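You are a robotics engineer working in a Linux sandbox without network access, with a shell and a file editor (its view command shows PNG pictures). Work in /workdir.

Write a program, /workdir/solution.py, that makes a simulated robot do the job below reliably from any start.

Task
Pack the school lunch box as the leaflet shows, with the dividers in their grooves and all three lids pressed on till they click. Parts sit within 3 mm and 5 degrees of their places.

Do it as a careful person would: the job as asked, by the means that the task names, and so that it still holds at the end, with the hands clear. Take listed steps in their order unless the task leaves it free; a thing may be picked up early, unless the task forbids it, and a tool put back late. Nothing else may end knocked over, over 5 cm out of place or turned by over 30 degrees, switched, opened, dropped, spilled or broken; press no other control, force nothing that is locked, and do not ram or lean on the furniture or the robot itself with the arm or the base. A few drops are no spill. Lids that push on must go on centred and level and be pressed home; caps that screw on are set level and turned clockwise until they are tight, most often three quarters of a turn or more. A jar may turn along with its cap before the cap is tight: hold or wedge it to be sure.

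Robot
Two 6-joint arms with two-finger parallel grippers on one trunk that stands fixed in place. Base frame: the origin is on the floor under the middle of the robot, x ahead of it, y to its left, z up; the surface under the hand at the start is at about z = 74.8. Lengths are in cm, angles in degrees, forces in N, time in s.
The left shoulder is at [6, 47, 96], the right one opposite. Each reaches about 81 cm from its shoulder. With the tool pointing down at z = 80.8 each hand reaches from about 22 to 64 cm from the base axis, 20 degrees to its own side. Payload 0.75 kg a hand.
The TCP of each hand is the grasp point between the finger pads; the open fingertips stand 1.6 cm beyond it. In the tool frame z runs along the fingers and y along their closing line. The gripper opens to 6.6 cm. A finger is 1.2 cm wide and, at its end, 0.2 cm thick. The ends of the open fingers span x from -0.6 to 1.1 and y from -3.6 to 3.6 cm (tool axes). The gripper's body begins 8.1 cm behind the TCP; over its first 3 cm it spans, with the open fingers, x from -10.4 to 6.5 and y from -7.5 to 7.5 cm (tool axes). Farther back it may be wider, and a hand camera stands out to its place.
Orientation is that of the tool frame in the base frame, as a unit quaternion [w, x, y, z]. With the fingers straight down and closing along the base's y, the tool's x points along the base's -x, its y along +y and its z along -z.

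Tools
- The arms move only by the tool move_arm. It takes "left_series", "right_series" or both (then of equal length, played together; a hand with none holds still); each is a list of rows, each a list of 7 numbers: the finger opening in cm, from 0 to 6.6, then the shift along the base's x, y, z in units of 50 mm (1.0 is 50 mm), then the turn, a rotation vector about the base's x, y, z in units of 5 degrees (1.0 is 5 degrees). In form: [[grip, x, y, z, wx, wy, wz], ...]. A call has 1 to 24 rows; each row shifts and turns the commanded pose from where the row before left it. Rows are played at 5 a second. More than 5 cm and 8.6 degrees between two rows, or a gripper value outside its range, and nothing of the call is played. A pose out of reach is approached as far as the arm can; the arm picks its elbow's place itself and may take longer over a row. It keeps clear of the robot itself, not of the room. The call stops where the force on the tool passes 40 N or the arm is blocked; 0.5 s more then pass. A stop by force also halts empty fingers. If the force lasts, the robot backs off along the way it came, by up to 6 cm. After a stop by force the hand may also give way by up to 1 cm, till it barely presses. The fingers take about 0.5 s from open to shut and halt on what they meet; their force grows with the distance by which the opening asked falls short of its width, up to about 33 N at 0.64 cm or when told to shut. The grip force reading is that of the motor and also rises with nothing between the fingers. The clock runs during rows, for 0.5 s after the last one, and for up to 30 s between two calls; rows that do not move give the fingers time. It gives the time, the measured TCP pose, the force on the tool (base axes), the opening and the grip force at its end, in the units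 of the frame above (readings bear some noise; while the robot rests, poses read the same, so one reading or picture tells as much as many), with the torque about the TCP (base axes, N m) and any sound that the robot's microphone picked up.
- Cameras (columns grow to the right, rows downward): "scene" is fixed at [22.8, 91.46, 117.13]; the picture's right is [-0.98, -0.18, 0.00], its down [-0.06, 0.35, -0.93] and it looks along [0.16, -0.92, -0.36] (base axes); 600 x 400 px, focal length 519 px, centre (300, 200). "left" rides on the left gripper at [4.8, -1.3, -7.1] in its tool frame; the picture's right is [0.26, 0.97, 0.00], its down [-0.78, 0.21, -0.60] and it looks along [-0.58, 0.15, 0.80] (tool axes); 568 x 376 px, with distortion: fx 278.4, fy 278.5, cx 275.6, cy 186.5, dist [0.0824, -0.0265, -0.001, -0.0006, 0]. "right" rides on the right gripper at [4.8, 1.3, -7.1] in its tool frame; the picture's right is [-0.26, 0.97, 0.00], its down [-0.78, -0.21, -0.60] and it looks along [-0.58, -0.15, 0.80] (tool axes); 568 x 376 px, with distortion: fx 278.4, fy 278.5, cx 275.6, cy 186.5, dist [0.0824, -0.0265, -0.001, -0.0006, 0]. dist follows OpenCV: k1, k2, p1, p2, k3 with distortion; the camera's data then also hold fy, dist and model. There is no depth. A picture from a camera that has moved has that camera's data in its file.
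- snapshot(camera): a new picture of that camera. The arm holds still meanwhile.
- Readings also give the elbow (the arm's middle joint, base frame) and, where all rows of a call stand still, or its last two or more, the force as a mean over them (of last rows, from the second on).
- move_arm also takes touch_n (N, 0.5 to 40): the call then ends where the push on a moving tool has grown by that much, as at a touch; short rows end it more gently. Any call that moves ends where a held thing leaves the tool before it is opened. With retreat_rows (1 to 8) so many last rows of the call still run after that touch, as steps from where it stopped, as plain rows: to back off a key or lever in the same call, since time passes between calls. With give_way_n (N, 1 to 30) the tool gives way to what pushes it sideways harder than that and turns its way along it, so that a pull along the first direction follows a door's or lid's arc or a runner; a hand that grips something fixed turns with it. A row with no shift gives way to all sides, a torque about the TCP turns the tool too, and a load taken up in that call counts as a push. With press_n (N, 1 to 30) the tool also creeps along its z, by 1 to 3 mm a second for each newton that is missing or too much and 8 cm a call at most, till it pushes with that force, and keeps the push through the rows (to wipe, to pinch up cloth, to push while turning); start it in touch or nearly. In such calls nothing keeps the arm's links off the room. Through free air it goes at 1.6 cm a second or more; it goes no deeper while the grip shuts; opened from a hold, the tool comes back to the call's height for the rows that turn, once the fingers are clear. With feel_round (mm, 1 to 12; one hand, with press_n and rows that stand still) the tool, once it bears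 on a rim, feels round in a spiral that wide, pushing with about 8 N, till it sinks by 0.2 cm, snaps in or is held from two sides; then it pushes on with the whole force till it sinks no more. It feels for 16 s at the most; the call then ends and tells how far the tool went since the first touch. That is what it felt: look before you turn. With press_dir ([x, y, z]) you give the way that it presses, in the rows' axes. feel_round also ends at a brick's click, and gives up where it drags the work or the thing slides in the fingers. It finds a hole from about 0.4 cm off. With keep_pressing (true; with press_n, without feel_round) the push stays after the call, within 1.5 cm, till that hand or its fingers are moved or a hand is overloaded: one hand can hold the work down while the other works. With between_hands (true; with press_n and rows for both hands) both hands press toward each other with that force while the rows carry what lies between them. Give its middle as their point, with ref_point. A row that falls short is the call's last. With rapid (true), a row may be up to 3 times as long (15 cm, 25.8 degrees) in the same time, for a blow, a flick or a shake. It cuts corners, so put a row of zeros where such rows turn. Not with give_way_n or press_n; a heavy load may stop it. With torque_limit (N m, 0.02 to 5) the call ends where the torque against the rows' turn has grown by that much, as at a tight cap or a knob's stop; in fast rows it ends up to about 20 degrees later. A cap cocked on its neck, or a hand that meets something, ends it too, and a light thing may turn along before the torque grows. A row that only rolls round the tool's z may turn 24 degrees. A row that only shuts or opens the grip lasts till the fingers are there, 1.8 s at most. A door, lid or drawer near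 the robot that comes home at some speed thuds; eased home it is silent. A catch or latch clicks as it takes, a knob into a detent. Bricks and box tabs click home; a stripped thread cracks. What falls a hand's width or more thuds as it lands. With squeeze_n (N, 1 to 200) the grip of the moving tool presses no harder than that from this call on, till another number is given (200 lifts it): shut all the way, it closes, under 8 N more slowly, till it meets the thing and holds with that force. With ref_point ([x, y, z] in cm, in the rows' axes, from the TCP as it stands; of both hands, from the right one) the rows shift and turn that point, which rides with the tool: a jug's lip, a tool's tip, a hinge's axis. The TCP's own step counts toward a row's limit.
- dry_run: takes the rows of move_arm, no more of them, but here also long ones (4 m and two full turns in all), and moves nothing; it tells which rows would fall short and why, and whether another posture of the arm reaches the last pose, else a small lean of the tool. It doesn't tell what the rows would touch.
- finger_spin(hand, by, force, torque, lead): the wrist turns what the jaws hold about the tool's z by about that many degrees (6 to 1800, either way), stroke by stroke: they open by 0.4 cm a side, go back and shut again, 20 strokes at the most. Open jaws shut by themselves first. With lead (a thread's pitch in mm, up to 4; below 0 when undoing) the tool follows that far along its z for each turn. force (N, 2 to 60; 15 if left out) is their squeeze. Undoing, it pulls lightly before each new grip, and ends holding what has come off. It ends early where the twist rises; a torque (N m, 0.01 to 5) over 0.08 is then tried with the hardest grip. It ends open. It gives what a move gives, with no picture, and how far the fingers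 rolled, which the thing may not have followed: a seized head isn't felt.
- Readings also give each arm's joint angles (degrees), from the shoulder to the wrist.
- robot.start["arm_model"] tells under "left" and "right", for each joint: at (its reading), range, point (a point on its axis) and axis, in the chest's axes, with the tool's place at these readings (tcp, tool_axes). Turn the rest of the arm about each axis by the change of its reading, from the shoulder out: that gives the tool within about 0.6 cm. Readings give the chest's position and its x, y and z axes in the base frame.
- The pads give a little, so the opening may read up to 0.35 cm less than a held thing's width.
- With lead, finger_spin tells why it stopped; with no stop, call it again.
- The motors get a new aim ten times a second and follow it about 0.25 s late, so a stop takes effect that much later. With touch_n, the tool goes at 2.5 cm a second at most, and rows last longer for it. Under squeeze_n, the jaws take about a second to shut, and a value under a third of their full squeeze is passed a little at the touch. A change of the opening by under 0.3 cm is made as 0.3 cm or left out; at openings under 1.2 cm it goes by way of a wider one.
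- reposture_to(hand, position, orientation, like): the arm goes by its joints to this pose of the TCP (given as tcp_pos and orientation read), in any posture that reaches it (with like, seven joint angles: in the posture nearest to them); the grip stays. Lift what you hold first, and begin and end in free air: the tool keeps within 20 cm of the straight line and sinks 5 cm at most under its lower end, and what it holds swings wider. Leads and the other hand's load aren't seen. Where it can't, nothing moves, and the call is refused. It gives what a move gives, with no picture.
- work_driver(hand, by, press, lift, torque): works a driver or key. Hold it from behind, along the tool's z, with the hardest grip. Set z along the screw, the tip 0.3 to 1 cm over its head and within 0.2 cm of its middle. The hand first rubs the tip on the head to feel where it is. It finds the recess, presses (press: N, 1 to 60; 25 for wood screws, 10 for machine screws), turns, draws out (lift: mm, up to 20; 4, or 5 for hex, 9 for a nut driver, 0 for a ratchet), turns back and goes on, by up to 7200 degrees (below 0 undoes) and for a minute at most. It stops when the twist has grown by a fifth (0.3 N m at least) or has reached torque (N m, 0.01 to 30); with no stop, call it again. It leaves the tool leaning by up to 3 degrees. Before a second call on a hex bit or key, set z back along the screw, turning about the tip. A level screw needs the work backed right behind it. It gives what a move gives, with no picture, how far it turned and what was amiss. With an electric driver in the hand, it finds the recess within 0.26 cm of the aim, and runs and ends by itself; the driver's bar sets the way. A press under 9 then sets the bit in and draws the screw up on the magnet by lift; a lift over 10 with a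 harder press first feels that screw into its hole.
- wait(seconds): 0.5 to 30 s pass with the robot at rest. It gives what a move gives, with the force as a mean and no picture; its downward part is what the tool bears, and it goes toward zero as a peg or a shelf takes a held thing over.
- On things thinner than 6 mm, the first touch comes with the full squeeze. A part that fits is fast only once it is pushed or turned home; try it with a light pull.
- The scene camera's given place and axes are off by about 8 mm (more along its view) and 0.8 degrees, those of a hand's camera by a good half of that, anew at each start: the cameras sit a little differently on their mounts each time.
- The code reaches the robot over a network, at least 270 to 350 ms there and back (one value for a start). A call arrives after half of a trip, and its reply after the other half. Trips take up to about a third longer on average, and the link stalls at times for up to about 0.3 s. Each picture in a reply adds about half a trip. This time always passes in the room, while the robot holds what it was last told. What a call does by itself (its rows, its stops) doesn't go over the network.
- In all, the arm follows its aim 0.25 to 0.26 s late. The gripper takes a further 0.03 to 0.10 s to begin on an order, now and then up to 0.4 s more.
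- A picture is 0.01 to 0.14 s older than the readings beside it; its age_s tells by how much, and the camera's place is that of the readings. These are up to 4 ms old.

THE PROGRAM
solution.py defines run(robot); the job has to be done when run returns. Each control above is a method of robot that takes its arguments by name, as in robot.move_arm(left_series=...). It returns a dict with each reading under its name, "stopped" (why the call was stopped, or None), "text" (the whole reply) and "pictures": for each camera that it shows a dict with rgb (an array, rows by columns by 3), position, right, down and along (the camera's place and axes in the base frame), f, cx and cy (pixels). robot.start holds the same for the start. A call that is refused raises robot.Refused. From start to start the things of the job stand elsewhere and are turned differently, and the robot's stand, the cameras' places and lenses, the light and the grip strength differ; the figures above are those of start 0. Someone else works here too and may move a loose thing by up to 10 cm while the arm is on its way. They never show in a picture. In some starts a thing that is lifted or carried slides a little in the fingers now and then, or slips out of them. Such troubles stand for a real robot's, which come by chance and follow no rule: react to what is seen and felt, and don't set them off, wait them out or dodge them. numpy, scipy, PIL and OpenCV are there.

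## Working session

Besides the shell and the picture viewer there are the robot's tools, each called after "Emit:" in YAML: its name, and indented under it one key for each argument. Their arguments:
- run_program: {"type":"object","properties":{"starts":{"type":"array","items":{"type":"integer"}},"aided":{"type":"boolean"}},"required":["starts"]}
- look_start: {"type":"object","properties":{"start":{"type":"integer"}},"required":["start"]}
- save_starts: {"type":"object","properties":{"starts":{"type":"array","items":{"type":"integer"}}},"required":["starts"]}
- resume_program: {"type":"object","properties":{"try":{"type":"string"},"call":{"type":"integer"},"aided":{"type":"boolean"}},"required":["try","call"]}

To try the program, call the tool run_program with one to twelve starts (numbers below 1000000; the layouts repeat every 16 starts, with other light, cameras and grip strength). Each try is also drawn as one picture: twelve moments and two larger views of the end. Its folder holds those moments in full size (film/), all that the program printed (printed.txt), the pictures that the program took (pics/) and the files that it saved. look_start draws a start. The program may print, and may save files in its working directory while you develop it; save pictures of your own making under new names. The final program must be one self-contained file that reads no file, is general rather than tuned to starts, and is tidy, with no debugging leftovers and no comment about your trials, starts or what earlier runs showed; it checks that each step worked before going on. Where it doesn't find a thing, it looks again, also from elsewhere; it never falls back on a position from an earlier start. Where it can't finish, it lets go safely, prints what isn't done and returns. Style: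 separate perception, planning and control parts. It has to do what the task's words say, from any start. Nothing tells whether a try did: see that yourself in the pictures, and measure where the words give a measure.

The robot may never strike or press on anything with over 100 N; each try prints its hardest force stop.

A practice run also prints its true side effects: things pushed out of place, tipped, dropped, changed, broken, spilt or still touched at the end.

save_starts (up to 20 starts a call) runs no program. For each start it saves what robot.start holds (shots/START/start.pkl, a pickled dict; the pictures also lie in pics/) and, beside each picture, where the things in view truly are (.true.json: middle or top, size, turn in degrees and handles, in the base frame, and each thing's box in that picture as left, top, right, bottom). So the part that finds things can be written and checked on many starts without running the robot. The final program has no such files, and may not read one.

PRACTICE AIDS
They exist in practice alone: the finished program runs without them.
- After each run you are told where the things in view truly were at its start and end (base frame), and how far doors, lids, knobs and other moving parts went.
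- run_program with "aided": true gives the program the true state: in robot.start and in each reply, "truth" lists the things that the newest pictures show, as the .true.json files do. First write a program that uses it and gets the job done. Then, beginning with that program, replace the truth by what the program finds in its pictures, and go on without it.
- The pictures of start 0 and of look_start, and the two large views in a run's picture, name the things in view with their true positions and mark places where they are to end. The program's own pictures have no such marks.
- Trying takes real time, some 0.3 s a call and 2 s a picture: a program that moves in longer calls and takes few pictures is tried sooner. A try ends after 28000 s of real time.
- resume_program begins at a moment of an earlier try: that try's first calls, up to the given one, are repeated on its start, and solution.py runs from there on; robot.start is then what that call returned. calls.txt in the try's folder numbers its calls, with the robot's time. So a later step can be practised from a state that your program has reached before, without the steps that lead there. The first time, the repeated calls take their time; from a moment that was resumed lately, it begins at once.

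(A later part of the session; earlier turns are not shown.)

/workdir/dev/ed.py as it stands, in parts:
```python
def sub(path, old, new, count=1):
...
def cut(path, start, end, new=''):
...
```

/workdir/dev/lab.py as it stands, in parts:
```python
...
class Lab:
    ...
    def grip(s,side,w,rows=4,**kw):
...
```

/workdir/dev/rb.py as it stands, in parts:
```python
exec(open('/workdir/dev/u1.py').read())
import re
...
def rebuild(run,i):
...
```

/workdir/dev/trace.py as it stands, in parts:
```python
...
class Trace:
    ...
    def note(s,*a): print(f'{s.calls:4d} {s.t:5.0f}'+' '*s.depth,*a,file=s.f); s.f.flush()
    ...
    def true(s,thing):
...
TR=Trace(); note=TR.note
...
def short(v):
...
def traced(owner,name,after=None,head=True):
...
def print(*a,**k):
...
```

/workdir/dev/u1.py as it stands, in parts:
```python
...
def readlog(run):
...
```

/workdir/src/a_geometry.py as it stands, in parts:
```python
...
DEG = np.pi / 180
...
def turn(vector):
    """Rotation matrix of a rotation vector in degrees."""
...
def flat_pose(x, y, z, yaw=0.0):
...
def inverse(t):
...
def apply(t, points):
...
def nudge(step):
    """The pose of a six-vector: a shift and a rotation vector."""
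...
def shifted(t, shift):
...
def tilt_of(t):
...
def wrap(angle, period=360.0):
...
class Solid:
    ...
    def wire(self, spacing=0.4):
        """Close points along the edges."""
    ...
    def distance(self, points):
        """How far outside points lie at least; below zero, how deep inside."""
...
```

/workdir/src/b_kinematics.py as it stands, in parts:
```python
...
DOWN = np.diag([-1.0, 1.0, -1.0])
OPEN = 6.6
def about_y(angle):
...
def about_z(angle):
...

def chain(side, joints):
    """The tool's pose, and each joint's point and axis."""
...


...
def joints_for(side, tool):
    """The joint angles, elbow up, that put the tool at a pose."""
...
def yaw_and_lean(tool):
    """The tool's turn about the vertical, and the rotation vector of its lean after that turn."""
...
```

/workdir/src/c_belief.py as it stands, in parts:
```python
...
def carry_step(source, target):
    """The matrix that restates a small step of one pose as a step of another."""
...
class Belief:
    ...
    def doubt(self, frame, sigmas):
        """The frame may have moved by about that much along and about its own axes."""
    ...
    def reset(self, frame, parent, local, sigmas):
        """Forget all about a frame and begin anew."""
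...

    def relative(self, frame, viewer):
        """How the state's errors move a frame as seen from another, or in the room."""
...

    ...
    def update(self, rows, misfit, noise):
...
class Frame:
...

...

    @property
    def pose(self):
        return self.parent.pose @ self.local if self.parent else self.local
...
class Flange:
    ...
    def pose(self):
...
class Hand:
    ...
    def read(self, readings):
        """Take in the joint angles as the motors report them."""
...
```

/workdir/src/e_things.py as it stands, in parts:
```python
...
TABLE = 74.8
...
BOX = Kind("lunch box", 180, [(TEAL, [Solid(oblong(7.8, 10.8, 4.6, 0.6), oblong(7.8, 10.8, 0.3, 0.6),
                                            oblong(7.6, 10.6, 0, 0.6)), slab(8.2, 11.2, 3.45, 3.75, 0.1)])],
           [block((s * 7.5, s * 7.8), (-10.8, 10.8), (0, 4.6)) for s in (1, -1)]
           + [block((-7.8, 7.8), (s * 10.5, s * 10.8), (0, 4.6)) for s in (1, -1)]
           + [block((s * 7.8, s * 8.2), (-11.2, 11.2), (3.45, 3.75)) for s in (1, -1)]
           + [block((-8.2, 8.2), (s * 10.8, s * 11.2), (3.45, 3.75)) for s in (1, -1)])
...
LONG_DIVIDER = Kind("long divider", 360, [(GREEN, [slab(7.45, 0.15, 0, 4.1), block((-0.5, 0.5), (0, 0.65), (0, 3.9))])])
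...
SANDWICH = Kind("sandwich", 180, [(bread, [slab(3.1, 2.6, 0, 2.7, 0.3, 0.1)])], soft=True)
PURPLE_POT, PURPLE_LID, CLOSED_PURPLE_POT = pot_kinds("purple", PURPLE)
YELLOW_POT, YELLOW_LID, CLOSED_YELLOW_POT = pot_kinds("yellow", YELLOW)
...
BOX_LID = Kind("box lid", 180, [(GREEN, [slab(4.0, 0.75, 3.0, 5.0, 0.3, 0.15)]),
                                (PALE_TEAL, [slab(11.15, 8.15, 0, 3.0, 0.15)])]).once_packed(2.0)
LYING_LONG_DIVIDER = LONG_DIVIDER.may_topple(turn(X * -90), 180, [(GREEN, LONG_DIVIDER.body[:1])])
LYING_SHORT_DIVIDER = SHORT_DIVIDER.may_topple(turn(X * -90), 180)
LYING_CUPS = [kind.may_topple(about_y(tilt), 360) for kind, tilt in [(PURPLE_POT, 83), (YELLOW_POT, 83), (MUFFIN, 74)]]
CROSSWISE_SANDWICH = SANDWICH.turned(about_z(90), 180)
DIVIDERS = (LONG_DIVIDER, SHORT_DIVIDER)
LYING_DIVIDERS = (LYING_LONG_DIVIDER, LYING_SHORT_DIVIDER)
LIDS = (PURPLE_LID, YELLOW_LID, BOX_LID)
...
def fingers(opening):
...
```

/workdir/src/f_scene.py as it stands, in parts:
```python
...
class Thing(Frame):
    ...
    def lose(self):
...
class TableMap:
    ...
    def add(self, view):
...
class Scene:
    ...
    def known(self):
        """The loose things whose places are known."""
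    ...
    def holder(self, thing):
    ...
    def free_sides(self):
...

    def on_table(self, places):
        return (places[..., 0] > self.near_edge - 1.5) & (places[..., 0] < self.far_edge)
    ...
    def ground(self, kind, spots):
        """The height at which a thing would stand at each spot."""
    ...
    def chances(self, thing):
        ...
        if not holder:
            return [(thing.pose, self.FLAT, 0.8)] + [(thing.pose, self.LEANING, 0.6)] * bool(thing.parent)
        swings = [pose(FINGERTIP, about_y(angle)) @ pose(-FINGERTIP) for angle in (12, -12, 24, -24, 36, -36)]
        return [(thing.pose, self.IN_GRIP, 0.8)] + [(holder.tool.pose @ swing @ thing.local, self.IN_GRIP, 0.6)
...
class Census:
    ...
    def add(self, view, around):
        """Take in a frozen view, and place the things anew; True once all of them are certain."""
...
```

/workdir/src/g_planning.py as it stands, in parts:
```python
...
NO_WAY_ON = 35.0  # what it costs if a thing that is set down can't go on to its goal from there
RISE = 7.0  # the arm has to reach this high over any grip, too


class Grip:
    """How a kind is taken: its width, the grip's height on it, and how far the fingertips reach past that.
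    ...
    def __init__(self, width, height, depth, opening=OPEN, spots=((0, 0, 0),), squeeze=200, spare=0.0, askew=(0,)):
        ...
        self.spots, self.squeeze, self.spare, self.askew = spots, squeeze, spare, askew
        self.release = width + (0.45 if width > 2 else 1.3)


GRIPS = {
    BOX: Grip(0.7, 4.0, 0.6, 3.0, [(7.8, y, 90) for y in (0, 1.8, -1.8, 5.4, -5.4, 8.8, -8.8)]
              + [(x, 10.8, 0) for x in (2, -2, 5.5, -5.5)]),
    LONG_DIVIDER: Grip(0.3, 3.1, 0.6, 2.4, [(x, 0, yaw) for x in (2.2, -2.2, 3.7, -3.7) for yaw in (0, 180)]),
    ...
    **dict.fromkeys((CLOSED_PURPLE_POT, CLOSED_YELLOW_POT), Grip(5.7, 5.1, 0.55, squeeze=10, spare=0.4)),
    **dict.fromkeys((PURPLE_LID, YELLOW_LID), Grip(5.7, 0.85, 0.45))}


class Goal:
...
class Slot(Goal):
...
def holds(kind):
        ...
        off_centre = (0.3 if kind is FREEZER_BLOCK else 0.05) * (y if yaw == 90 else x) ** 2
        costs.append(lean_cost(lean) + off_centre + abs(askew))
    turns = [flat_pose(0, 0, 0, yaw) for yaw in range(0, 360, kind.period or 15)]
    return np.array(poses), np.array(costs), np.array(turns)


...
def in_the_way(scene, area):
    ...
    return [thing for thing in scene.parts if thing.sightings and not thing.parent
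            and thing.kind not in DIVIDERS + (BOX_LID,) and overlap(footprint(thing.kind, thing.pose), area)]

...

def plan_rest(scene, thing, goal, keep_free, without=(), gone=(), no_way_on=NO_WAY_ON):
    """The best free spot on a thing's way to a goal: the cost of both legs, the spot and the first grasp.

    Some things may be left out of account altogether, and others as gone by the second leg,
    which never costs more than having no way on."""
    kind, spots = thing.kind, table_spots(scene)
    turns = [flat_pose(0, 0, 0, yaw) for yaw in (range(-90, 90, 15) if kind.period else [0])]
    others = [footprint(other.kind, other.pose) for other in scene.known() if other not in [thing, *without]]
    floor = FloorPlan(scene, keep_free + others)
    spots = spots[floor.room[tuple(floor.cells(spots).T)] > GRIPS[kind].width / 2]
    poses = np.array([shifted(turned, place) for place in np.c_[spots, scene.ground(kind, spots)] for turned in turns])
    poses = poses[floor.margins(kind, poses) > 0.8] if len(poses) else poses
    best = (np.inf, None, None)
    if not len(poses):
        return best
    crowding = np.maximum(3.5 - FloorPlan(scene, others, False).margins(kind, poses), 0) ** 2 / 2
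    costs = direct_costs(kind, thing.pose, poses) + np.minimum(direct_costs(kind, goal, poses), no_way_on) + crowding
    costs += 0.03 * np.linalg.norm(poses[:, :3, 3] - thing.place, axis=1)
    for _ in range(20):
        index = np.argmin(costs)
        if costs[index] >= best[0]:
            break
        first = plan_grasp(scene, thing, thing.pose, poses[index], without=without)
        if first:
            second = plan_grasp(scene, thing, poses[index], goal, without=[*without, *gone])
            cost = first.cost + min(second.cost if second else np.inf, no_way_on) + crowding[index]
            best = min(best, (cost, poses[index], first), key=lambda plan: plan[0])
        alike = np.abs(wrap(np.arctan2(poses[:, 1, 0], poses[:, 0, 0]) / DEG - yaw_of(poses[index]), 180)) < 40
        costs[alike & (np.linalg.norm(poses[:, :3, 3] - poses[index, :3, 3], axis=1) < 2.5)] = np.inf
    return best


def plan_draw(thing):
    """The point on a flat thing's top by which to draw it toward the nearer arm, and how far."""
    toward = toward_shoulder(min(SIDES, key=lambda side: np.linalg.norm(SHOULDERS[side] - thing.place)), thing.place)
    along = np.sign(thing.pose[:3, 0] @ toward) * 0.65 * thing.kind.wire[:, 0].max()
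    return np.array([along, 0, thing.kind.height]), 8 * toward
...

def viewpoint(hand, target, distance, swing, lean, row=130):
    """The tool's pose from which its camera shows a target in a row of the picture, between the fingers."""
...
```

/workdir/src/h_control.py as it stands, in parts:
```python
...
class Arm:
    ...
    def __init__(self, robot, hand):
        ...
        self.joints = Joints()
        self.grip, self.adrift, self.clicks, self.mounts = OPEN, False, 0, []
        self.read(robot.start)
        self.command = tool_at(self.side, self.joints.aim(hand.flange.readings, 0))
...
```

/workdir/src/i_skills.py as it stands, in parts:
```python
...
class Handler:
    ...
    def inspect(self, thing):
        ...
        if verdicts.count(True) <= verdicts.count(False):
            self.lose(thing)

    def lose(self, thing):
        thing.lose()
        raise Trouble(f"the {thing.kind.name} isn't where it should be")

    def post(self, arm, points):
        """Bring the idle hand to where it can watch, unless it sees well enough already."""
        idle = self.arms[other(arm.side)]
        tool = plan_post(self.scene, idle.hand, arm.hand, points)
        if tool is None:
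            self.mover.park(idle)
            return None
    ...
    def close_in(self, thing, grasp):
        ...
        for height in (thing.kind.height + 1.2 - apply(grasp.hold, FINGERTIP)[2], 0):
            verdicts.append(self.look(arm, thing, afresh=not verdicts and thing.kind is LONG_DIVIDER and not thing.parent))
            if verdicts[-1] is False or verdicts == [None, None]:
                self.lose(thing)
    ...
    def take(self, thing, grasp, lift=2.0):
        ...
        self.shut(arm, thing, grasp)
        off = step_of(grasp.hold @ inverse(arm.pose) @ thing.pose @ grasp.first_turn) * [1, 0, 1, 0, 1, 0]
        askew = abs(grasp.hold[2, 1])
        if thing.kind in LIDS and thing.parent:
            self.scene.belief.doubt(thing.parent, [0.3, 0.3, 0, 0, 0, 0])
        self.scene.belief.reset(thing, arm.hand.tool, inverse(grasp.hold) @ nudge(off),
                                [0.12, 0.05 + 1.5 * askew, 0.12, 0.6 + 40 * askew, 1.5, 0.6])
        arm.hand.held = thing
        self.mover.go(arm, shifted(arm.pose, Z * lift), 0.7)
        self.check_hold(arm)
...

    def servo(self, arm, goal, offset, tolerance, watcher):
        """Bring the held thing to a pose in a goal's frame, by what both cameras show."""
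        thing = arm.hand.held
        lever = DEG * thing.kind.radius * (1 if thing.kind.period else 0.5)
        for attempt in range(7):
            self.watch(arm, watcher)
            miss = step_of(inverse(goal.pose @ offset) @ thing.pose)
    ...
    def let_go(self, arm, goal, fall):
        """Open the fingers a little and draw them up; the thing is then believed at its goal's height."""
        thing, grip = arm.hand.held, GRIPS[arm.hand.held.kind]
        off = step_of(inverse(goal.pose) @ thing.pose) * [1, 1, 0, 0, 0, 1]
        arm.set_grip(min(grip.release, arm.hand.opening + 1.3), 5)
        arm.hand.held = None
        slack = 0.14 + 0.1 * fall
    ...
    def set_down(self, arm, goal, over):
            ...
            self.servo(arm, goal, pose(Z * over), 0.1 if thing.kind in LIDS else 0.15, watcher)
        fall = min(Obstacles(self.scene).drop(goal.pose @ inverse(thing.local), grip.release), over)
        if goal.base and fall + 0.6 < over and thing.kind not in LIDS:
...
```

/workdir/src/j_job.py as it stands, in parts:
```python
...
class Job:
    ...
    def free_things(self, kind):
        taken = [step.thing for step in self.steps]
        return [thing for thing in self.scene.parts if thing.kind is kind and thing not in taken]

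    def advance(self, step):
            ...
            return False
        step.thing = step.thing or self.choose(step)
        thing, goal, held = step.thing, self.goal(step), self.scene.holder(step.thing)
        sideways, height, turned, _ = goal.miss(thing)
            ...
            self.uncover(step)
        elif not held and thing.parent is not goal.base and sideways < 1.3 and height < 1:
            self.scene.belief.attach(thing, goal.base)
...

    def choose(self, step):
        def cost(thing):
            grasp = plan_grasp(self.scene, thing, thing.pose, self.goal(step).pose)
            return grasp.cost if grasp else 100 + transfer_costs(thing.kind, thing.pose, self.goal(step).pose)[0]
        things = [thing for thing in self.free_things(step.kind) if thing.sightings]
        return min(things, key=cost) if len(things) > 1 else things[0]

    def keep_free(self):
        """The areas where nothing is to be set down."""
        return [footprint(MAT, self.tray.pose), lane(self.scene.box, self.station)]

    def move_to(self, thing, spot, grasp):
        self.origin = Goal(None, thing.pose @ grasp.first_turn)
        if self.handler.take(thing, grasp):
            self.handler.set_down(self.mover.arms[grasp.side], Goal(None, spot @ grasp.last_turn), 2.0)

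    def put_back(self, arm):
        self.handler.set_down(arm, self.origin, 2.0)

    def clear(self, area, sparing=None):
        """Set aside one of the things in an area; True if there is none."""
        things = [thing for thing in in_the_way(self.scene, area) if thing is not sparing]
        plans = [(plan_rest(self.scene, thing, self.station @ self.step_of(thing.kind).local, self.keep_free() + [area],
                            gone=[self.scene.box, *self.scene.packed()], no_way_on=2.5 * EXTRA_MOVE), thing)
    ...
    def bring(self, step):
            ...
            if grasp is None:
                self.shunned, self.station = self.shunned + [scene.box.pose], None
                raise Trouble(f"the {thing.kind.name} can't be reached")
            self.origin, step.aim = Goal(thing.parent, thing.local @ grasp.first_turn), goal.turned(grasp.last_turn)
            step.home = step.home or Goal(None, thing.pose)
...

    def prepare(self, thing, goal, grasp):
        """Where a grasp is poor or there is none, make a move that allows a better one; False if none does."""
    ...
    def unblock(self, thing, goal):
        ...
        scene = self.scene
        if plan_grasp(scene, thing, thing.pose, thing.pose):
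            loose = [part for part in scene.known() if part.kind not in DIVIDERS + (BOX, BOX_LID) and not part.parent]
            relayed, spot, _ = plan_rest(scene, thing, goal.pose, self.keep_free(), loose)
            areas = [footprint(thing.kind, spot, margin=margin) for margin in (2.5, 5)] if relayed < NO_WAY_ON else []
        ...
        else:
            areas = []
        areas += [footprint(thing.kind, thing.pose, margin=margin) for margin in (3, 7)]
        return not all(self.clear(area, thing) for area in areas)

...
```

```bash
cd /workdir; cat > tmp/e.py <<'E'
import sys; sys.path.insert(0,'/workdir/dev')
from ed import *
sub('c_','''    def relative(self, frame, viewer):''','''    def displace(self, frame, offset):
        """Put a frame elsewhere on the same body."""
        rows = carry_step(np.eye(4), offset)
        self.covariance[frame.slot] = rows @ self.covariance[frame.slot]
        self.covariance[:, frame.slot] = self.covariance[:, frame.slot] @ rows.T
        frame.local = frame.local @ offset

    def relative(self, frame, viewer):''')
sub('f_','''    def on_table(self, places):''','''    def recast(self, thing, kind):
        """Describe a thing by another kind with the same upright one."""
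        self.belief.displace(thing, thing.kind.frame @ inverse(kind.frame))
        thing.kind = kind

    def on_table(self, places):''')
sub('f_','''            return [(thing.pose, self.FLAT, 0.8)] + [(thing.pose, self.LEANING, 0.6)] * bool(thing.parent)
''','''            slack = self.PROPPED if thing.kind in LYING_DIVIDERS else self.FLAT
            return [(thing.pose, slack, 0.8)] + [(thing.pose, self.LEANING, 0.6)] * bool(thing.parent)
''')
sub('f_','''    @property
    def place(self):''','''    def way_up(self):
        """Where a lying divider's upright frame lies in its own, if it tipped over sideways, away from where it was."""
        along = X * np.sign(self.pose[:3, 0] @ self.former[:3, 0])
        up = Y * np.sign(self.pose[:3, 1] @ ((self.place - self.former[:3, 3]) * [1, 1, 0]))
        return pose((Z * self.kind.height - up * self.kind.upright.height) / 2, np.c_[along, np.cross(up, along), up])

    @property
    def place(self):''')
sub('g_','''    **dict.fromkeys((PURPLE_LID, YELLOW_LID), Grip(5.7, 0.85, 0.45))}
''','''    **dict.fromkeys((PURPLE_LID, YELLOW_LID), Grip(5.7, 0.85, 0.45)),
    LYING_LONG_DIVIDER: edge_grip(-3.5, -5.5),
    LYING_SHORT_DIVIDER: edge_grip(-2.5),
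    CROSSWISE_SANDWICH: Grip(6.2, 2.1, 0.5, squeeze=4)}
GRIPS.update({kind: GRIPS[kind.upright].lying(kind.frame) for kind in LYING_CUPS})
''')
sub('g_','''        self.release = width + (0.45 if width > 2 else 1.3)
''','''        self.release = min(width + (0.45 if width > 2 else 1.3), OPEN)

    def lying(self, frame):
        """The same grip on a round thing that has toppled, so that its upright frame has some pose."""
        x, _, z = apply(frame, Z * self.height)
        return Grip(self.width, z, 0.7, spots=[(x, 0, 0), (x, 0, 180)], squeeze=self.squeeze, spare=self.spare)


def edge_grip(*places):
    """A lying divider is taken by its long edges near one end, which leaves room for the other hand."""
    return Grip(4.1, 0.15, 0.2, 5.0, [(x, 0, 0) for x in places], squeeze=12, spare=0.5, askew=(0, 12, -12, 24, -24))
''')
sub('g_','''            and thing.kind not in DIVIDERS + (BOX_LID,) and overlap''','''            and thing.kind.upright not in DIVIDERS + (BOX_LID,) and overlap''')
cut('g_','def plan_rest(','def plan_draw(','''def plan_rest(scene, thing, goal, keep_free, without=(), gone=(), no_way_on=NO_WAY_ON):
    """The best free spot to stand a thing upright on its way to a goal: the cost of both legs, the spot and the first grasp.

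    Some things may be left out of account altogether, and others as gone by the second leg,
    which never costs more than having no way on."""
    stood, spots, period = copy.copy(thing), table_spots(scene), thing.kind.period
    kind = stood.kind = thing.kind.upright
    turns = [flat_pose(0, 0, 0, yaw) for yaw in range(0, period or 1, max(period // 12, 1))]
    others = [footprint(other.kind, other.pose) for other in scene.known() if other not in [thing, *without]]
    floor = FloorPlan(scene, keep_free + others)
    spots = spots[floor.room[tuple(floor.cells(spots).T)] > GRIPS[kind].width / 2]
    poses = np.array([shifted(turned, place) for place in np.c_[spots, scene.ground(kind, spots)] for turned in turns])
    poses = poses[floor.margins(kind, poses) > 0.8] if len(poses) else poses
    best = (np.inf, None, None)
    if not len(poses):
        return best
    crowding = np.maximum(3.5 - FloorPlan(scene, others, False).margins(kind, poses), 0) ** 2 / 2
    ends = poses @ inverse(thing.kind.frame)
    costs = direct_costs(thing.kind, thing.pose, ends) + np.minimum(direct_costs(kind, goal, poses), no_way_on) + crowding
    costs += 0.03 * np.linalg.norm(poses[:, :3, 3] - thing.place, axis=1)
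    for _ in range(40 if thing.kind in LYING_CUPS else 20):
        index = np.argmin(costs)
        if costs[index] >= best[0]:
            break
        first = plan_grasp(scene, thing, thing.pose, ends[index], without=without)
        if first:
            second = plan_grasp(scene, stood, poses[index], goal, without=[thing, *without, *gone])
            cost = first.cost + min(second.cost if second else np.inf, no_way_on) + crowding[index]
            best = min(best, (cost, poses[index], first), key=lambda plan: plan[0])
        yaws = np.arctan2(poses[:, 1, 0], poses[:, 0, 0]) / DEG
        alike = np.abs(wrap(yaws - yaws[index], period or 360)) < 40
        costs[alike & (np.linalg.norm(poses[:, :3, 3] - poses[index, :3, 3], axis=1) < 2.5)] = np.inf
    return best


''')
sub('g_','''def viewpoint(hand,''','''def hands_gap(tool, opening, other, other_opening):
    """The least room between two grippers."""
    points = np.vstack([solid.wire() for solid in fingers(opening)] + [Obstacles.PALM_WIRE])
    return min(solid.distance(apply(inverse(other) @ tool, points)).min() for solid in gripper(other_opening))


def plan_handover(scene, thing, frame, goal):
    """How the free hand takes over a lying divider whose upright frame has some pose in it, to bring it to a goal.

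    Gives the grasp and where in the air the giving hand has to be, or None."""
    giver, kind, obstacles = scene.holder(thing), thing.kind.upright, Obstacles(scene)
    (side,), (tools, costs, turns), giving = scene.free_sides(), holds(kind), inverse(thing.local @ frame)
    opening, grasps = GRIPS[kind].opening, []
    for (tool, cost), first, last in itertools.product(zip(tools, costs), turns, turns):
        room = min(hands_gap(giving, giver.opening + 1, first @ tool @ pose(Z * -back), opening) for back in (0, 3))
        cost += room_cost(room) + min(posture_cost(side, goal @ last @ tool), 15)
        grasps.append(Grasp(cost, side, tool, opening, first, last))
    options = []
    for x, y, yaw, pitch, roll in itertools.product((8, 15), (-8, 0, 8), range(0, 360, 20), (-25, 0, 25), (-45, 45)):
        at = pose((scene.near_edge + x, y, TABLE + 15), about_z(yaw) @ about_y(pitch) @ turn(X * roll))
        cost = posture_cost(giver.side, at @ giving, 0) + (tilt_of(at @ giving @ pose(rotation=DOWN)) / 40) ** 2
        options += [(cost + grasp.cost, at, grasp) for grasp in sorted(grasps, key=lambda grasp: grasp.cost)[:16]]

    def taking(index):
        _, at, grasp = options[index]
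        tool = at @ grasp.first_turn @ grasp.hold
        cost = max(posture_cost(side, tool @ pose(Z * -back), 0) for back in (0, STAND_OFF))
        free = (cost < np.inf and min(obstacles.clearance(hand, OPEN) for hand in (tool, at @ giving)) > 0.9
                and arms_apart(giver.side, at @ giving, side, tool @ pose(Z * -STAND_OFF)))
        return cost + (tilt_of(tool @ pose(rotation=DOWN)) / 40) ** 2 if free else np.inf

    _, index = cheapest([option[0] for option in options], taking, np.inf)
    return None if index is None else (options[index][2], options[index][1] @ giving)


def viewpoint(hand,''')
sub('g_','''RISE = 7.0  # the arm has to reach this high over any grip, too
''','''RISE = 7.0  # the arm has to reach this high over any grip, too
STAND_OFF = 9.0  # from this far a hand closes in on what the other one holds
''')
E
python3 tmp/e.py; sed -n 1,14p src/c_belief.py
cat > tmp/v.py <<'E'
exec(open('/workdir/dev/rb.py').read())
import time
job,sc,L=rebuild('022_start156',111)
t=[t for t in sc.parts if t.kind is PURPLE_POT][0]; t.sightings=3; t.kind=PURPLE_POT.toppled[0]
job.station=sc.box.pose
goal=sc.box.pose@job.step_of(PURPLE_POT).local
for place in [(63,4.2,74.8),(58,-12,76)]:
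  for yaw in range(0,360,45):
    t.local=flat_pose(*place,yaw); t0=time.time()
    c,spot,g=plan_rest(sc,t,goal,job.keep_free())
    if g is None: print(place,yaw,None,round(time.time()-t0,1)); continue
    a=g.tool_on(t); b=spot@inverse(t.kind.frame)@g.hold
    print(place,yaw,round(c,1),round(g.cost,1),g.side,spot[:3,3],joints_for(g.side,a).round(),joints_for(g.side,b).round(),round(180-tilt_of(a)),round(180-tilt_of(b)),round(time.time()-t0,1))
E
python3 tmp/v.py
```

```text
# =============================================================================
# Perception: what is believed about the arms and the things
# =============================================================================
def carry_step(source, target):
    """The matrix that restates a small step of one pose as a step of another."""
    relative = inverse(target) @ source
    rotation = relative[:3, :3]
    result = np.zeros((6, 6))
    result[:3, :3] = result[3:, 3:] = rotation
    result[:3, 3:] = np.cross(relative[:3, 3], rotation.T).T * DEG
    return result

(63, 4.2, 74.8) 0 None 0.3
(63, 4.2, 74.8) 45 None 0.3
(63, 4.2, 74.8) 90 None 0.3
(63, 4.2, 74.8) 135 None 0.4
(63, 4.2, 74.8) 180 None 0.3
(63, 4.2, 74.8) 225 None 0.3
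(63, 4.2, 74.8) 270 None 0.3
(63, 4.2, 74.8) 315 None 0.3
(58, -12, 76) 0 None 0.5
(58, -12, 76) 45 None 0.5
(58, -12, 76) 90 None 0.4
(58, -12, 76) 135 None 0.3
(58, -12, 76) 180 7.8 5.6 right [42.  -4.  74.8] [ 41.  50.  68. -29.  43.  59.] [ 66.  46.  89. -75.  49. -59.] 30 53 0.8
(58, -12, 76) 225 4.1 1.9 right [42.  -4.  74.8] [ 31.  46.  76.  14.  30. -24.] [ 66.  46.  89. -75.  49. -59.] 30 53 0.3
(58, -12, 76) 270 13.8 11.6 right [42.  -4.  74.8] [ 24.  58.  51.  31.  62. -79.] [ 66.  46.  89. -75.  49. -59.] 30 53 0.6
(58, -12, 76) 315 None 0.3
```

```bash
cd /workdir; grep -n "take purple pot <\|take muffin" runs/022_start1{50,55}/notes.txt | cut -c1-120; cat > tmp/v.py <<'E'
exec(open('/workdir/dev/rb.py').read())
import time
for run,call in (('022_start150',260),('022_start155',290)):
  L=readlog(run); i=[k for k,s in enumerate(L) if s['call']>=call][0]
  job,sc,L=rebuild(run,i)
  t=[t for t in sc.parts if t.kind is PURPLE_POT][0]; t.sightings=3; t.kind=PURPLE_POT.toppled[0]
  job.station=sc.box.pose; P=t.place.copy()
  goal=sc.box.pose@job.step_of(PURPLE_POT).local
  for place in [P,P+(0,3,0)]:
   for yaw in range(0,360,45):
    t.local=flat_pose(*place,yaw); t0=time.time()
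    c,spot,g=plan_rest(sc,t,goal,job.keep_free())
    if g is None: print(place,yaw,None,plan_grasp(sc,t,t.pose,t.pose) is not None,round(time.time()-t0,1)); continue
    a=g.tool_on(t); b=spot@inverse(t.kind.frame)@g.hold
    print(place,yaw,round(c,1),round(g.cost,1),g.side,spot[:3,3],joints_for(g.side,a).round(),joints_for(g.side,b).round(),round(180-tilt_of(a)),round(180-tilt_of(b)),round(time.time()-t0,1))
E
python3 tmp/v.py
```

```text
runs/022_start150/notes.txt:153: 238   874 take purple pot <right c3.3 at[-0.26  0.  ] y0 l35 t0,60>
runs/022_start150/notes.txt:251: 410  1436 take muffin <right c1.2 at[0.36 0.  ] y0 l5 t30,60>
runs/022_start150/notes.txt:268: 436  1522  take muffin <right c0.3 at[0.27 0.  ] y0 l10 t-15,-15> 0.15
runs/022_start155/notes.txt:161: 262   921 take purple pot <right c4.9 at[-0.36  0.  ] y0 l40 t0,60>
runs/022_start155/notes.txt:262: 430  1475 take muffin <right c2.4 at[0.18 0.  ] y0 l15 t0,45>
runs/022_start155/notes.txt:312: 520  1788   take muffin <right c1.0 at[0.08 0.  ] y0 l20 t15,15> 0.15
[40.6   8.48 75.2 ] 0 None False 0.6
[40.6   8.48 75.2 ] 45 None False 0.5
[40.6   8.48 75.2 ] 90 None False 0.5
[40.6   8.48 75.2 ] 135 None False 0.5
[40.6   8.48 75.2 ] 180 None False 0.6
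[40.6   8.48 75.2 ] 225 None False 0.5
[40.6   8.48 75.2 ] 270 None False 0.5
[40.6   8.48 75.2 ] 315 None False 0.5
[40.6  11.48 75.2 ] 0 None False 0.5
[40.6  11.48 75.2 ] 45 None False 0.5
[40.6  11.48 75.2 ] 90 None False 0.5
[40.6  11.48 75.2 ] 135 None False 0.5
[40.6  11.48 75.2 ] 180 None False 0.5
[40.6  11.48 75.2 ] 225 None False 0.5
[40.6  11.48 75.2 ] 270 None False 0.5
[40.6  11.48 75.2 ] 315 None False 0.5
[46.65  7.98 75.18] 0 None False 0.4
[46.65  7.98 75.18] 45 None False 0.4
[46.65  7.98 75.18] 90 None False 0.4
[46.65  7.98 75.18] 135 None False 0.4
[46.65  7.98 75.18] 180 None False 0.4
[46.65  7.98 75.18] 225 None False 0.4
[46.65  7.98 75.18] 270 None False 0.5
[46.65  7.98 75.18] 315 None False 0.4
[46.65 10.98 75.18] 0 None False 0.4
[46.65 10.98 75.18] 45 None False 0.4
[46.65 10.98 75.18] 90 None False 0.4
[46.65 10.98 75.18] 135 None False 0.4
[46.65 10.98 75.18] 180 None False 0.4
[46.65 10.98 75.18] 225 None False 0.4
[46.65 10.98 75.18] 270 None False 0.4
[46.65 10.98 75.18] 315 None False 0.4
```

```bash
cd /workdir; sed -i "s/('022_start150',260),('022_start155',290)/('022_start150',236),('022_start155',260)/" tmp/v.py; python3 tmp/v.py
```

```text
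[ 48.52 -16.58  76.01] 0 7.3 4.1 right [ 52. -17.  76.] [33. 52. 58.  3. 74. 32.] [  49.   47.  106. -123.   62.  158.] 5 78 3.8
[ 48.52 -16.58  76.01] 45 7.8 4.6 right [ 52. -17.  76.] [36. 54. 55. -1. 77. -9.] [  49.   47.  106. -123.   62.  158.] 5 78 2.1
[ 48.52 -16.58  76.01] 90 6.7 3.5 right [ 52. -17.  76.] [ 39.  50.  62.  -4.  71. -50.] [  49.   47.  106. -123.   62.  158.] 5 78 4.7
[ 48.52 -16.58  76.01] 135 5.2 2.0 right [ 52. -17.  76.] [ 42.  44.  74. -11.  62. -88.] [  49.   45.  107. -120.   56.  154.] 10 73 6.1
[ 48.52 -16.58  76.01] 180 4.7 1.3 right [ 46. -17.  76.] [ 43.  34.  97. -31.  34.  67.] [  54.   36.  115. -104.   45.  -35.] 25 58 5.9
[ 48.52 -16.58  76.01] 225 5.0 1.7 right [ 46. -17.  76.] [ 33.  31. 102.  13.  22. -23.] [  54.   36.  115. -104.   45.  -35.] 25 58 4.1
[ 48.52 -16.58  76.01] 270 4.8 1.4 right [ 46. -17.  76.] [ 26.  38.  89.  32.  46. -85.] [  54.   36.  115. -104.   45.  -35.] 25 58 6.1
[ 48.52 -16.58  76.01] 315 5.8 2.6 right [ 52. -17.  76.] [31. 47. 69.  5. 66. 74.] [  49.   47.  106. -123.   62.  158.] 5 78 6.3
[ 48.52 -13.58  76.01] 0 8.8 5.6 right [ 55. -17.  76.] [36. 56. 49.  3. 79. 35.] [  46.   49.  101. -124.   59.  155.] 5 78 3.0
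[ 48.52 -13.58  76.01] 45 10.2 7.0 right [ 55. -17.  76.] [38. 53. 55.  0. 72. -7.] [  47.   52.  100. -127.   65.  158.] 0 83 1.6
[ 48.52 -13.58  76.01] 90 8.2 5.0 right [ 55. -17.  76.] [ 41.  55.  53.  -4.  76. -48.] [  46.   49.  101. -124.   59.  155.] 5 78 3.2
[ 48.52 -13.58  76.01] 135 6.1 2.9 right [ 55. -17.  76.] [ 44.  48.  66. -11.  66. -86.] [  46.   47.  101. -121.   53.  152.] 10 73 6.1
[ 48.52 -13.58  76.01] 180 6.8 3.6 right [ 55. -17.  76.] [  41.   43.   76.   -4.   58. -137.] [  46.   49.  101. -124.   59.  155.] 5 78 5.7
[ 48.52 -13.58  76.01] 225 4.5 1.2 right [ 46. -17.  76.] [ 37.  33.  98.   9.  24. -16.] [  54.   36.  115. -104.   45.  -35.] 25 58 3.3
[ 48.52 -13.58  76.01] 270 4.7 1.4 right [ 46. -17.  76.] [ 29.  40.  85.  31.  47. -81.] [  54.   36.  115. -104.   45.  -35.] 25 58 5.8
[ 48.52 -13.58  76.01] 315 6.8 3.6 right [ 55. -17.  76.] [34. 50. 62.  5. 69. 77.] [  46.   49.  101. -124.   59.  155.] 5 78 5.9
[ 54.14 -20.48  76.  ] 0 16.1 11.3 right [ 56.5 -13.   74.8] [28. 55. 51.  0. 74. 28.] [  22.   56.   94.  135.   60. -159.] 0 83 2.6
[ 54.14 -20.48  76.  ] 45 16.2 11.4 right [ 56.5 -13.   74.8] [ 29.  56.  50.   0.  74. -16.] [  22.   56.   94.  135.   60. -159.] 0 83 2.4
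[ 54.14 -20.48  76.  ] 90 14.0 9.2 right [ 56.5 -13.   74.8] [ 32.  56.  51.  -4.  76. -57.] [  22.   53.   95.  132.   54. -156.] 5 78 3.2
[ 54.14 -20.48  76.  ] 135 7.6 2.4 right [ 45.5 -33.   76. ] [ 39.  48.  69. -28.  63.  97.] [ -3.  30. 130. 103.  51.  23.] 25 58 5.6
[ 54.14 -20.48  76.  ] 180 6.4 1.3 right [ 45.5 -33.   76. ] [ 35.  37.  91. -26.  34.  54.] [ -3.  30. 130. 103.  51.  23.] 25 58 5.2
[ 54.14 -20.48  76.  ] 225 6.7 1.6 right [ 45.5 -33.   76. ] [ 25.  35.  94.  18.  28. -34.] [ -3.  30. 130. 103.  51.  23.] 25 58 4.6
[ 54.14 -20.48  76.  ] 270 6.8 1.6 right [ 45.5 -33.   76. ] [ 19.  44.  77.  30.  54. -88.] [ -3.  30. 130. 103.  51.  23.] 25 58 5.0
[ 54.14 -20.48  76.  ] 315 11.6 6.8 right [ 56.5 -13.   74.8] [23. 56. 51. 10. 77. 66.] [  23.   51.   95.  128.   48. -153.] 10 73 4.2
[ 54.14 -17.48  76.  ] 0 16.2 11.3 right [ 59.5 -21.   76. ] [31. 55. 52. -3. 69. 32.] [  39.   55.   98. -138.   67.  162.] 5 88 2.0
[ 54.14 -17.48  76.  ] 45 16.2 11.4 right [ 59.5 -21.   76. ] [ 32.  55.  52.   1.  68. -14.] [  39.   55.   98. -138.   67.  162.] 5 88 1.8
[ 54.14 -17.48  76.  ] 90 16.2 11.3 right [ 59.5 -21.   76. ] [ 32.  55.  52.   5.  70. -60.] [  39.   55.   98. -138.   67.  162.] 5 88 2.1
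[ 54.14 -17.48  76.  ] 135 8.7 3.5 right [ 45.5 -33.   76. ] [ 42.  52.  61. -27.  68.  97.] [ -3.  30. 130. 103.  51.  23.] 25 58 5.8
[ 54.14 -17.48  76.  ] 180 6.5 1.3 right [ 45.5 -33.   76. ] [ 38.  40.  86. -25.  37.  56.] [ -3.  30. 130. 103.  51.  23.] 25 58 4.9
[ 54.14 -17.48  76.  ] 225 6.4 1.2 right [ 45.5 -33.   76. ] [ 29.  37.  90.  14.  29. -27.] [ -3.  30. 130. 103.  51.  23.] 25 58 3.9
[ 54.14 -17.48  76.  ] 270 7.0 1.8 right [ 45.5 -33.   76. ] [ 22.  46.  73.  29.  55. -84.] [ -3.  30. 130. 103.  51.  23.] 25 58 4.6
[ 54.14 -17.48  76.  ] 315 13.1 8.3 right [ 59.5 -21.   76. ] [29. 56. 50.  0. 74. 74.] [  38.   53.   99. -135.   61.  160.] 0 83 2.8
```

```bash
cd /workdir; cat > tmp/e.py <<'E'
import sys; sys.path.insert(0,'/workdir/dev')
from ed import *
sub('g_','''        costs.append(lean_cost(lean) + off_centre + abs(askew))
''','''        costs.append(lean_cost(lean) + off_centre + abs(askew))
        if kind in LYING_CUPS:
            costs[-1] += lean_cost(slant_of(inverse(kind.frame) @ poses[-1]))
''')
sub('b_','''def chain(side, joints):''','''def slant_of(tool):
    """By what angle the tool doesn't point straight down."""
    return 180 - tilt_of(tool)


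def chain(side, joints):''')
sub('g_','''(tilt_of(at @ giving @ pose(rotation=DOWN)) / 40) ** 2''','''lean_cost(slant_of(at @ giving)) / 2''')
sub('g_','''(tilt_of(tool @ pose(rotation=DOWN)) / 40) ** 2''','''lean_cost(slant_of(tool)) / 2''')
sub('h_','''        self.grip, self.adrift, self.clicks, self.mounts = OPEN, False, 0, []
''','''        self.grip = self.release = OPEN
        self.adrift, self.clicks, self.mounts = False, 0, []
''')
sub('i_','''            verdicts.append(self.look(arm, thing, afresh=not verdicts and thing.kind is LONG_DIVIDER and not thing.parent))
''','''            afresh = not verdicts and thing.kind in (LONG_DIVIDER, *LYING_DIVIDERS) and not thing.parent
            verdicts.append(self.look(arm, thing, afresh))
''')
sub('i_','''            self.lose(thing)

    def take(self, thing, grasp, lift=2.0):''','''            self.lose(thing)
        arm.release = min(grip.release, arm.hand.opening + 1.3)

    def hold(self, arm, thing, grasp):
        """From now on a thing rides with the fingers, which have lined it up with themselves."""
        off = step_of(grasp.hold @ inverse(arm.pose) @ thing.pose @ grasp.first_turn) * [1, 0, 1, 0, 1, 0]
        askew = abs(grasp.hold[2, 1]) + 0.1 * (thing.kind in LYING_DIVIDERS)
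        self.scene.belief.reset(thing, arm.hand.tool, inverse(grasp.hold) @ nudge(off),
                                [0.12, 0.05 + 1.5 * askew, 0.12, 0.6 + 40 * askew, 1.5, 0.6])
        arm.hand.held = thing

    def take(self, thing, grasp, lift=2.0):''')
cut('i_','''        off = step_of(grasp.hold @ inverse(arm.pose) @ thing.pose @ grasp.first_turn) * [1, 0, 1, 0, 1, 0]
        askew = abs(grasp.hold[2, 1])
''','''        self.mover.go(arm, shifted(arm.pose, Z * lift), 0.7)''','''        if thing.kind in LIDS and thing.parent:
            self.scene.belief.doubt(thing.parent, [0.3, 0.3, 0, 0, 0, 0])
        self.hold(arm, thing, grasp)
''')
sub('i_','''        thing, grip = arm.hand.held, GRIPS[arm.hand.held.kind]
        off = step_of(inverse(goal.pose) @ thing.pose) * [1, 1, 0, 0, 0, 1]
        arm.set_grip(min(grip.release, arm.hand.opening + 1.3), 5)
''','''        thing = arm.hand.held
        off = step_of(inverse(goal.pose) @ thing.pose) * [1, 1, 0, 0, 0, 1]
        arm.set_grip(arm.release, 5)
''')
sub('i_','''        thing, grip = arm.hand.held, GRIPS[arm.hand.held.kind]
        watcher = self.carry''','''        thing = arm.hand.held
        watcher = self.carry''')
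sub('i_','''drop(goal.pose @ inverse(thing.local), grip.release), over)''','''drop(goal.pose @ inverse(thing.local), arm.release), over)''')
sub('i_','''    def servo(self, arm, goal, offset, tolerance, watcher):''','''    def meet(self, giver, taker, frame, goal):
        """Bring a lying divider, whose upright frame has some pose in it, before the other hand; gives that one's grasp."""
        thing = giver.hand.held
        grasp, tool = plan_handover(self.scene, thing, frame, goal)
        if grasp is None:
            raise Trouble(f"the {thing.kind.name} can't be handed over")
        self.mover.travel(giver, tool)
        self.watch(giver, None)
        self.mover.rise(taker)
        taker.set_grip(grasp.opening, squeeze_n=200)
        for back in (STAND_OFF, 3.5):
            tool = thing.pose @ frame @ grasp.first_turn @ grasp.hold @ pose(Z * -back)
            if back == STAND_OFF:
                self.mover.fly(taker, tool)
            self.mover.arrive(taker, tool, 1.0)
            self.watch(giver, taker)
        return grasp

    def hand_over(self, giver, goal):
        """Pass a divider that is held by its edges to the other hand, which takes it by its faces; gives that grasp."""
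        thing, taker = giver.hand.held, self.arms[other(giver.side)]
        frame = thing.way_up()
        try:
            grasp = self.meet(giver, taker, frame, goal)
            self.mover.arrive(taker, thing.pose @ frame @ grasp.first_turn @ grasp.hold, 0.7)
            taker.set_grip(0, 4, squeeze_n=200)
            if not 0.08 < taker.hand.opening < 0.75:
                raise Trouble(f"the {taker.side} hand missed the {thing.kind.name}")
        except Trouble:
            self.back_off(taker, GRIPS[thing.kind.upright].opening)
            raise
        self.scene.belief.displace(thing, frame)
        thing.kind, giver.hand.held, taker.release = thing.kind.upright, None, GRIPS[thing.kind.upright].release
        self.hold(taker, thing, grasp)
        self.back_off(giver, giver.release + 0.5)
        return grasp

    def back_off(self, arm, opening):
        arm.set_grip(opening, 4)
        self.mover.go(arm, arm.pose @ pose(Z * -STAND_OFF))
        self.mover.park(arm)

    def servo(self, arm, goal, offset, tolerance, watcher):''')
sub('g_','''return None if index is None else (options[index][2], options[index][1] @ giving)''','''return (None, None) if index is None else (options[index][2], options[index][1] @ giving)''')
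sub('g_','''has to be, or None."""''','''has to be."""''')
sub('j_','''if thing.kind is kind and thing not in taken]''','''if thing.kind.upright is kind and thing not in taken]''')
sub('j_','''        step.thing = step.thing or self.choose(step)
''','''        if not step.thing or step.thing.kind in LYING_DIVIDERS:
            self.choose(step)
''')
sub('j_','''        elif not held and thing.parent is not goal.base''','''        elif thing.kind in LYING_DIVIDERS:
            self.turn_up(step)
        elif thing.kind is not thing.kind.upright:
            self.prepare(thing, goal, None) or self.give_way(thing)
        elif not held and thing.parent is not goal.base''')
cut('j_','    def choose(self, step):','    def keep_free','''    def choose(self, step):
        """Give a step the thing of its kind that is easiest to bring. One that has toppled may lean on the other."""
        def cost(thing):
            if thing.kind is not step.kind:
                return np.inf
            grasp = plan_grasp(self.scene, thing, thing.pose, self.goal(step).pose)
            return grasp.cost if grasp else 100 + min(transfer_costs(thing.kind, thing.pose, self.goal(step).pose)[0], 100)
        step.thing = None
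        things = [thing for thing in self.free_things(step.kind) if thing.sightings]
        step.thing = min(things, key=cost) if len(things) > 1 else things[0]

''')
cut('j_','    def move_to(self, thing, spot, grasp):','    def put_back','''    def move_to(self, thing, spot, grasp):
        """Stand a thing upright on a spot."""
        goal = Goal(None, spot @ grasp.last_turn)
        self.origin = Goal(None, thing.pose @ grasp.first_turn) if thing.kind is thing.kind.upright else goal
        if self.handler.take(thing, grasp):
            self.scene.recast(thing, thing.kind.upright)
            self.handler.set_down(self.mover.arms[grasp.side], goal, 2.0)

''')
sub('j_','''self.station @ self.step_of(thing.kind).local''','''self.station @ self.step_of(thing.kind.upright).local''')
sub('j_','''                self.shunned, self.station = self.shunned + [scene.box.pose], None
                raise Trouble(f"the {thing.kind.name} can't be reached")
''','''                self.give_way(thing)
''')
sub('j_','''    def prepare(self, thing, goal, grasp):''','''    def give_way(self, thing):
        """A thing can't be reached, so the box is to stand elsewhere."""
        self.shunned, self.station = self.shunned + [self.scene.box.pose], None
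        raise Trouble(f"the {thing.kind.name} can't be reached")

    def turn_up(self, step):
        """Get a divider that lies on its side into a hand upright, by way of the other hand."""
        thing, goal = step.thing, self.goal(step)
        grasp = plan_grasp(self.scene, thing, thing.pose, thing.pose)
        if grasp is None:
            self.give_way(thing)
        self.origin, step.tries = Goal(None, thing.pose @ grasp.first_turn), 0
        if self.handler.take(thing, grasp):
            grasp = self.handler.hand_over(self.mover.arms[grasp.side], goal.pose)
            step.aim, step.tries = Slot(goal.base, goal.local @ grasp.last_turn, thing.kind), self.MOVES

    def prepare(self, thing, goal, grasp):''')
cut('j_','''        if plan_grasp(scene, thing, thing.pose, thing.pose):
            loose =''','''            relayed, spot, _ =''','''        loose = [part for part in scene.known() if part.kind.upright not in DIVIDERS + (BOX, BOX_LID) and not part.parent]
        if plan_grasp(scene, thing, thing.pose, thing.pose):
''')
sub('j_','''        else:
            areas = []
''','''        elif thing.kind.upright is SANDWICH and not plan_grasp(scene, thing, thing.pose, thing.pose, loose):
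            scene.recast(thing, CROSSWISE_SANDWICH if thing.kind is SANDWICH else SANDWICH)
            return thing.kind is CROSSWISE_SANDWICH
        else:
            areas = []
''')
E
python3 tmp/e.py
cat > dev/drop.py <<'E'


# ---------------------------------------------------------------- development: let things fall on purpose
DROPS=dict(kinds=('long divider','short divider'),until=4)
_rng=np.random.default_rng(); _dropped=set(); _take=Handler.take
def take(s,thing,grasp,lift=2.0):
    ok=_take(s,thing,grasp,lift)
    if ok and lift>1 and thing.kind.name in DROPS['kinds'] and thing.kind is thing.kind.upright and id(thing) not in _dropped:
        arm=s.arms[grasp.side]; off=_rng.uniform(-1.2,1.2); note('DROP',thing.kind.name,round(off,2))
        if thing.kind in DIVIDERS: s.mover.go(arm,shifted(arm.pose,Z*3.5+arm.pose[:3,1]*off),1.5)
        else:
            spin=55 if arm.pose[:3,2]@(np.cross(arm.pose[:3,1],Z))<0 else -55
            s.mover.go(arm,shifted(arm.pose,Z*1.0)@pose(rotation=about_y(-spin)),1.5)
        _dropped.add(id(thing)); arm.set_grip(min(arm.release+.6,OPEN),4); s.mover.miss_load(arm)
    return ok
Handler.take=take
_pack=Job.pack
def pack(s,step):
    _pack(s,step)
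    if s.steps.index(step)+1>=DROPS['until']: raise Hopeless('enough')
Job.pack=pack
traced(Job,'turn_up'); traced(Handler,'hand_over'); traced(Handler,'meet',lambda r,s,g,t,f,goal:note('MEET',short(r),joints_for(g.side,g.pose).round(),joints_for(t.side,t.pose).round(),TR.true(g.hand.held)))
E
cat > tmp/v.py <<'E'
exec(open('/workdir/dev/rb.py').read())
import time
for run,i,kind,at in (('022_start154',31,LYING_LONG_DIVIDER,pose((42,29.1,77.8),about_z(90)@turn(X*16))),('019_start75',52,LYING_LONG_DIVIDER,pose((34.9,33.5,75.6),about_z(91)@turn(X*-14))),('022_start154',31,LYING_SHORT_DIVIDER,pose((41.8,14.6,77.0),about_z(90)))):
    job,sc,L=rebuild(run,i)
    for t in sc.parts:
        if t.kind is kind.upright and not t.parent: t.sightings=0; thing=t
    t=thing; t.former=flat_pose(at[0,3]+2,at[1,3],82,90); t.kind,t.local,t.sightings=kind,at,3
    t0=time.time(); g=plan_grasp(sc,t,t.pose,t.pose); print(g and (g.side,g.cost,joints_for(g.side,g.tool_on(t)).round(),yaw_and_lean(g.hold)),time.time()-t0)
    if g:
        h=sc.hands[g.side]; h.flange.readings=joints_for(g.side,g.tool_on(t)); h.held=t; h.opening=4.0; sc.belief.reset(t,h.tool,inverse(g.hold),np.zeros(6))
        f=t.way_up(); print((t.pose@f).round(1))
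        for st in job.steps[:4]:
            if st.kind is kind.upright:
                t0=time.time(); b,T=plan_handover(sc,t,f,sc.box.pose@st.local)
                if b: B=T@t.local@f@b.first_turn@b.hold; print(round(b.cost,1),b.hold[:3,3],yaw_and_lean(b.hold),T[:3,3],joints_for(g.side,T).round(),joints_for(b.side,B).round(),round(slant_of(T)),round(slant_of(B)),round(time.time()-t0,1))
                else: print(None)
E
python3 tmp/v.py
```

```text
('left', np.float64(0.9890887510961324), array([-19.,  33.,  97.,  -6.,  65.,  74.]), (np.float64(0.0), array([0., 0., 0.]))) 0.016028642654418945
[[ 0.  -0.3 -1.  44. ]
 [ 1.   0.   0.  29.1]
 [-0.  -1.   0.3 77.4]
 [ 0.   0.   0.   1. ]]
3.4 [-2.31  0.    4.19] (np.float64(0.0), array([  0., -30.,   0.])) [38.2  11.06 90.72] [-30.  33.  85. -51.  77.  60.] [ 61.  32.  77. -16.  33. -70.] 50 40 1.4
None
('left', np.float64(2.688898065921296), array([-31.,  17., 137.,  40.,  25.,  21.]), (np.float64(0.0), array([ 0., 10., -0.]))) 0.02595663070678711
[[-0.   0.2 -1.  36.9]
 [ 1.   0.  -0.  33.5]
 [ 0.  -1.  -0.2 76.2]
 [ 0.   0.   0.   1. ]]
3.4 [-2.31  0.    4.19] (np.float64(0.0), array([  0., -30.,   0.])) [38.27 10.81 90.76] [-32.  37.  75. -43.  86.  53.] [ 61.  32.  77. -16.  33. -70.] 45 40 1.1
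None
('left', np.float64(0.4841022098940597), array([-40.,  37.,  90.,   0.,  54.,  50.]), (np.float64(0.0), array([0., 0., 0.]))) 0.011436223983764648
[[ 0.   0.  -1.  43.8]
 [ 1.  -0.   0.  14.6]
 [-0.  -1.  -0.  77.2]
 [ 0.   0.   0.   1. ]]
3.4 [-0.2   0.    4.18] (np.float64(0.0), array([  0., -35.,   0.])) [38.66 10.27 91.14] [-30.  34.  83. -51.  78.  58.] [ 61.  34.  75.  -7.  32. -78.] 50 40 0.5
2.3 [-0.2   0.    4.18] (np.float64(0.0), array([  0., -35.,   0.])) [38.66 10.27 91.14] [-30.  34.  83. -51.  78.  58.] [ 61.  34.  75.  -7.  32. -78.] 50 40 0.8
```

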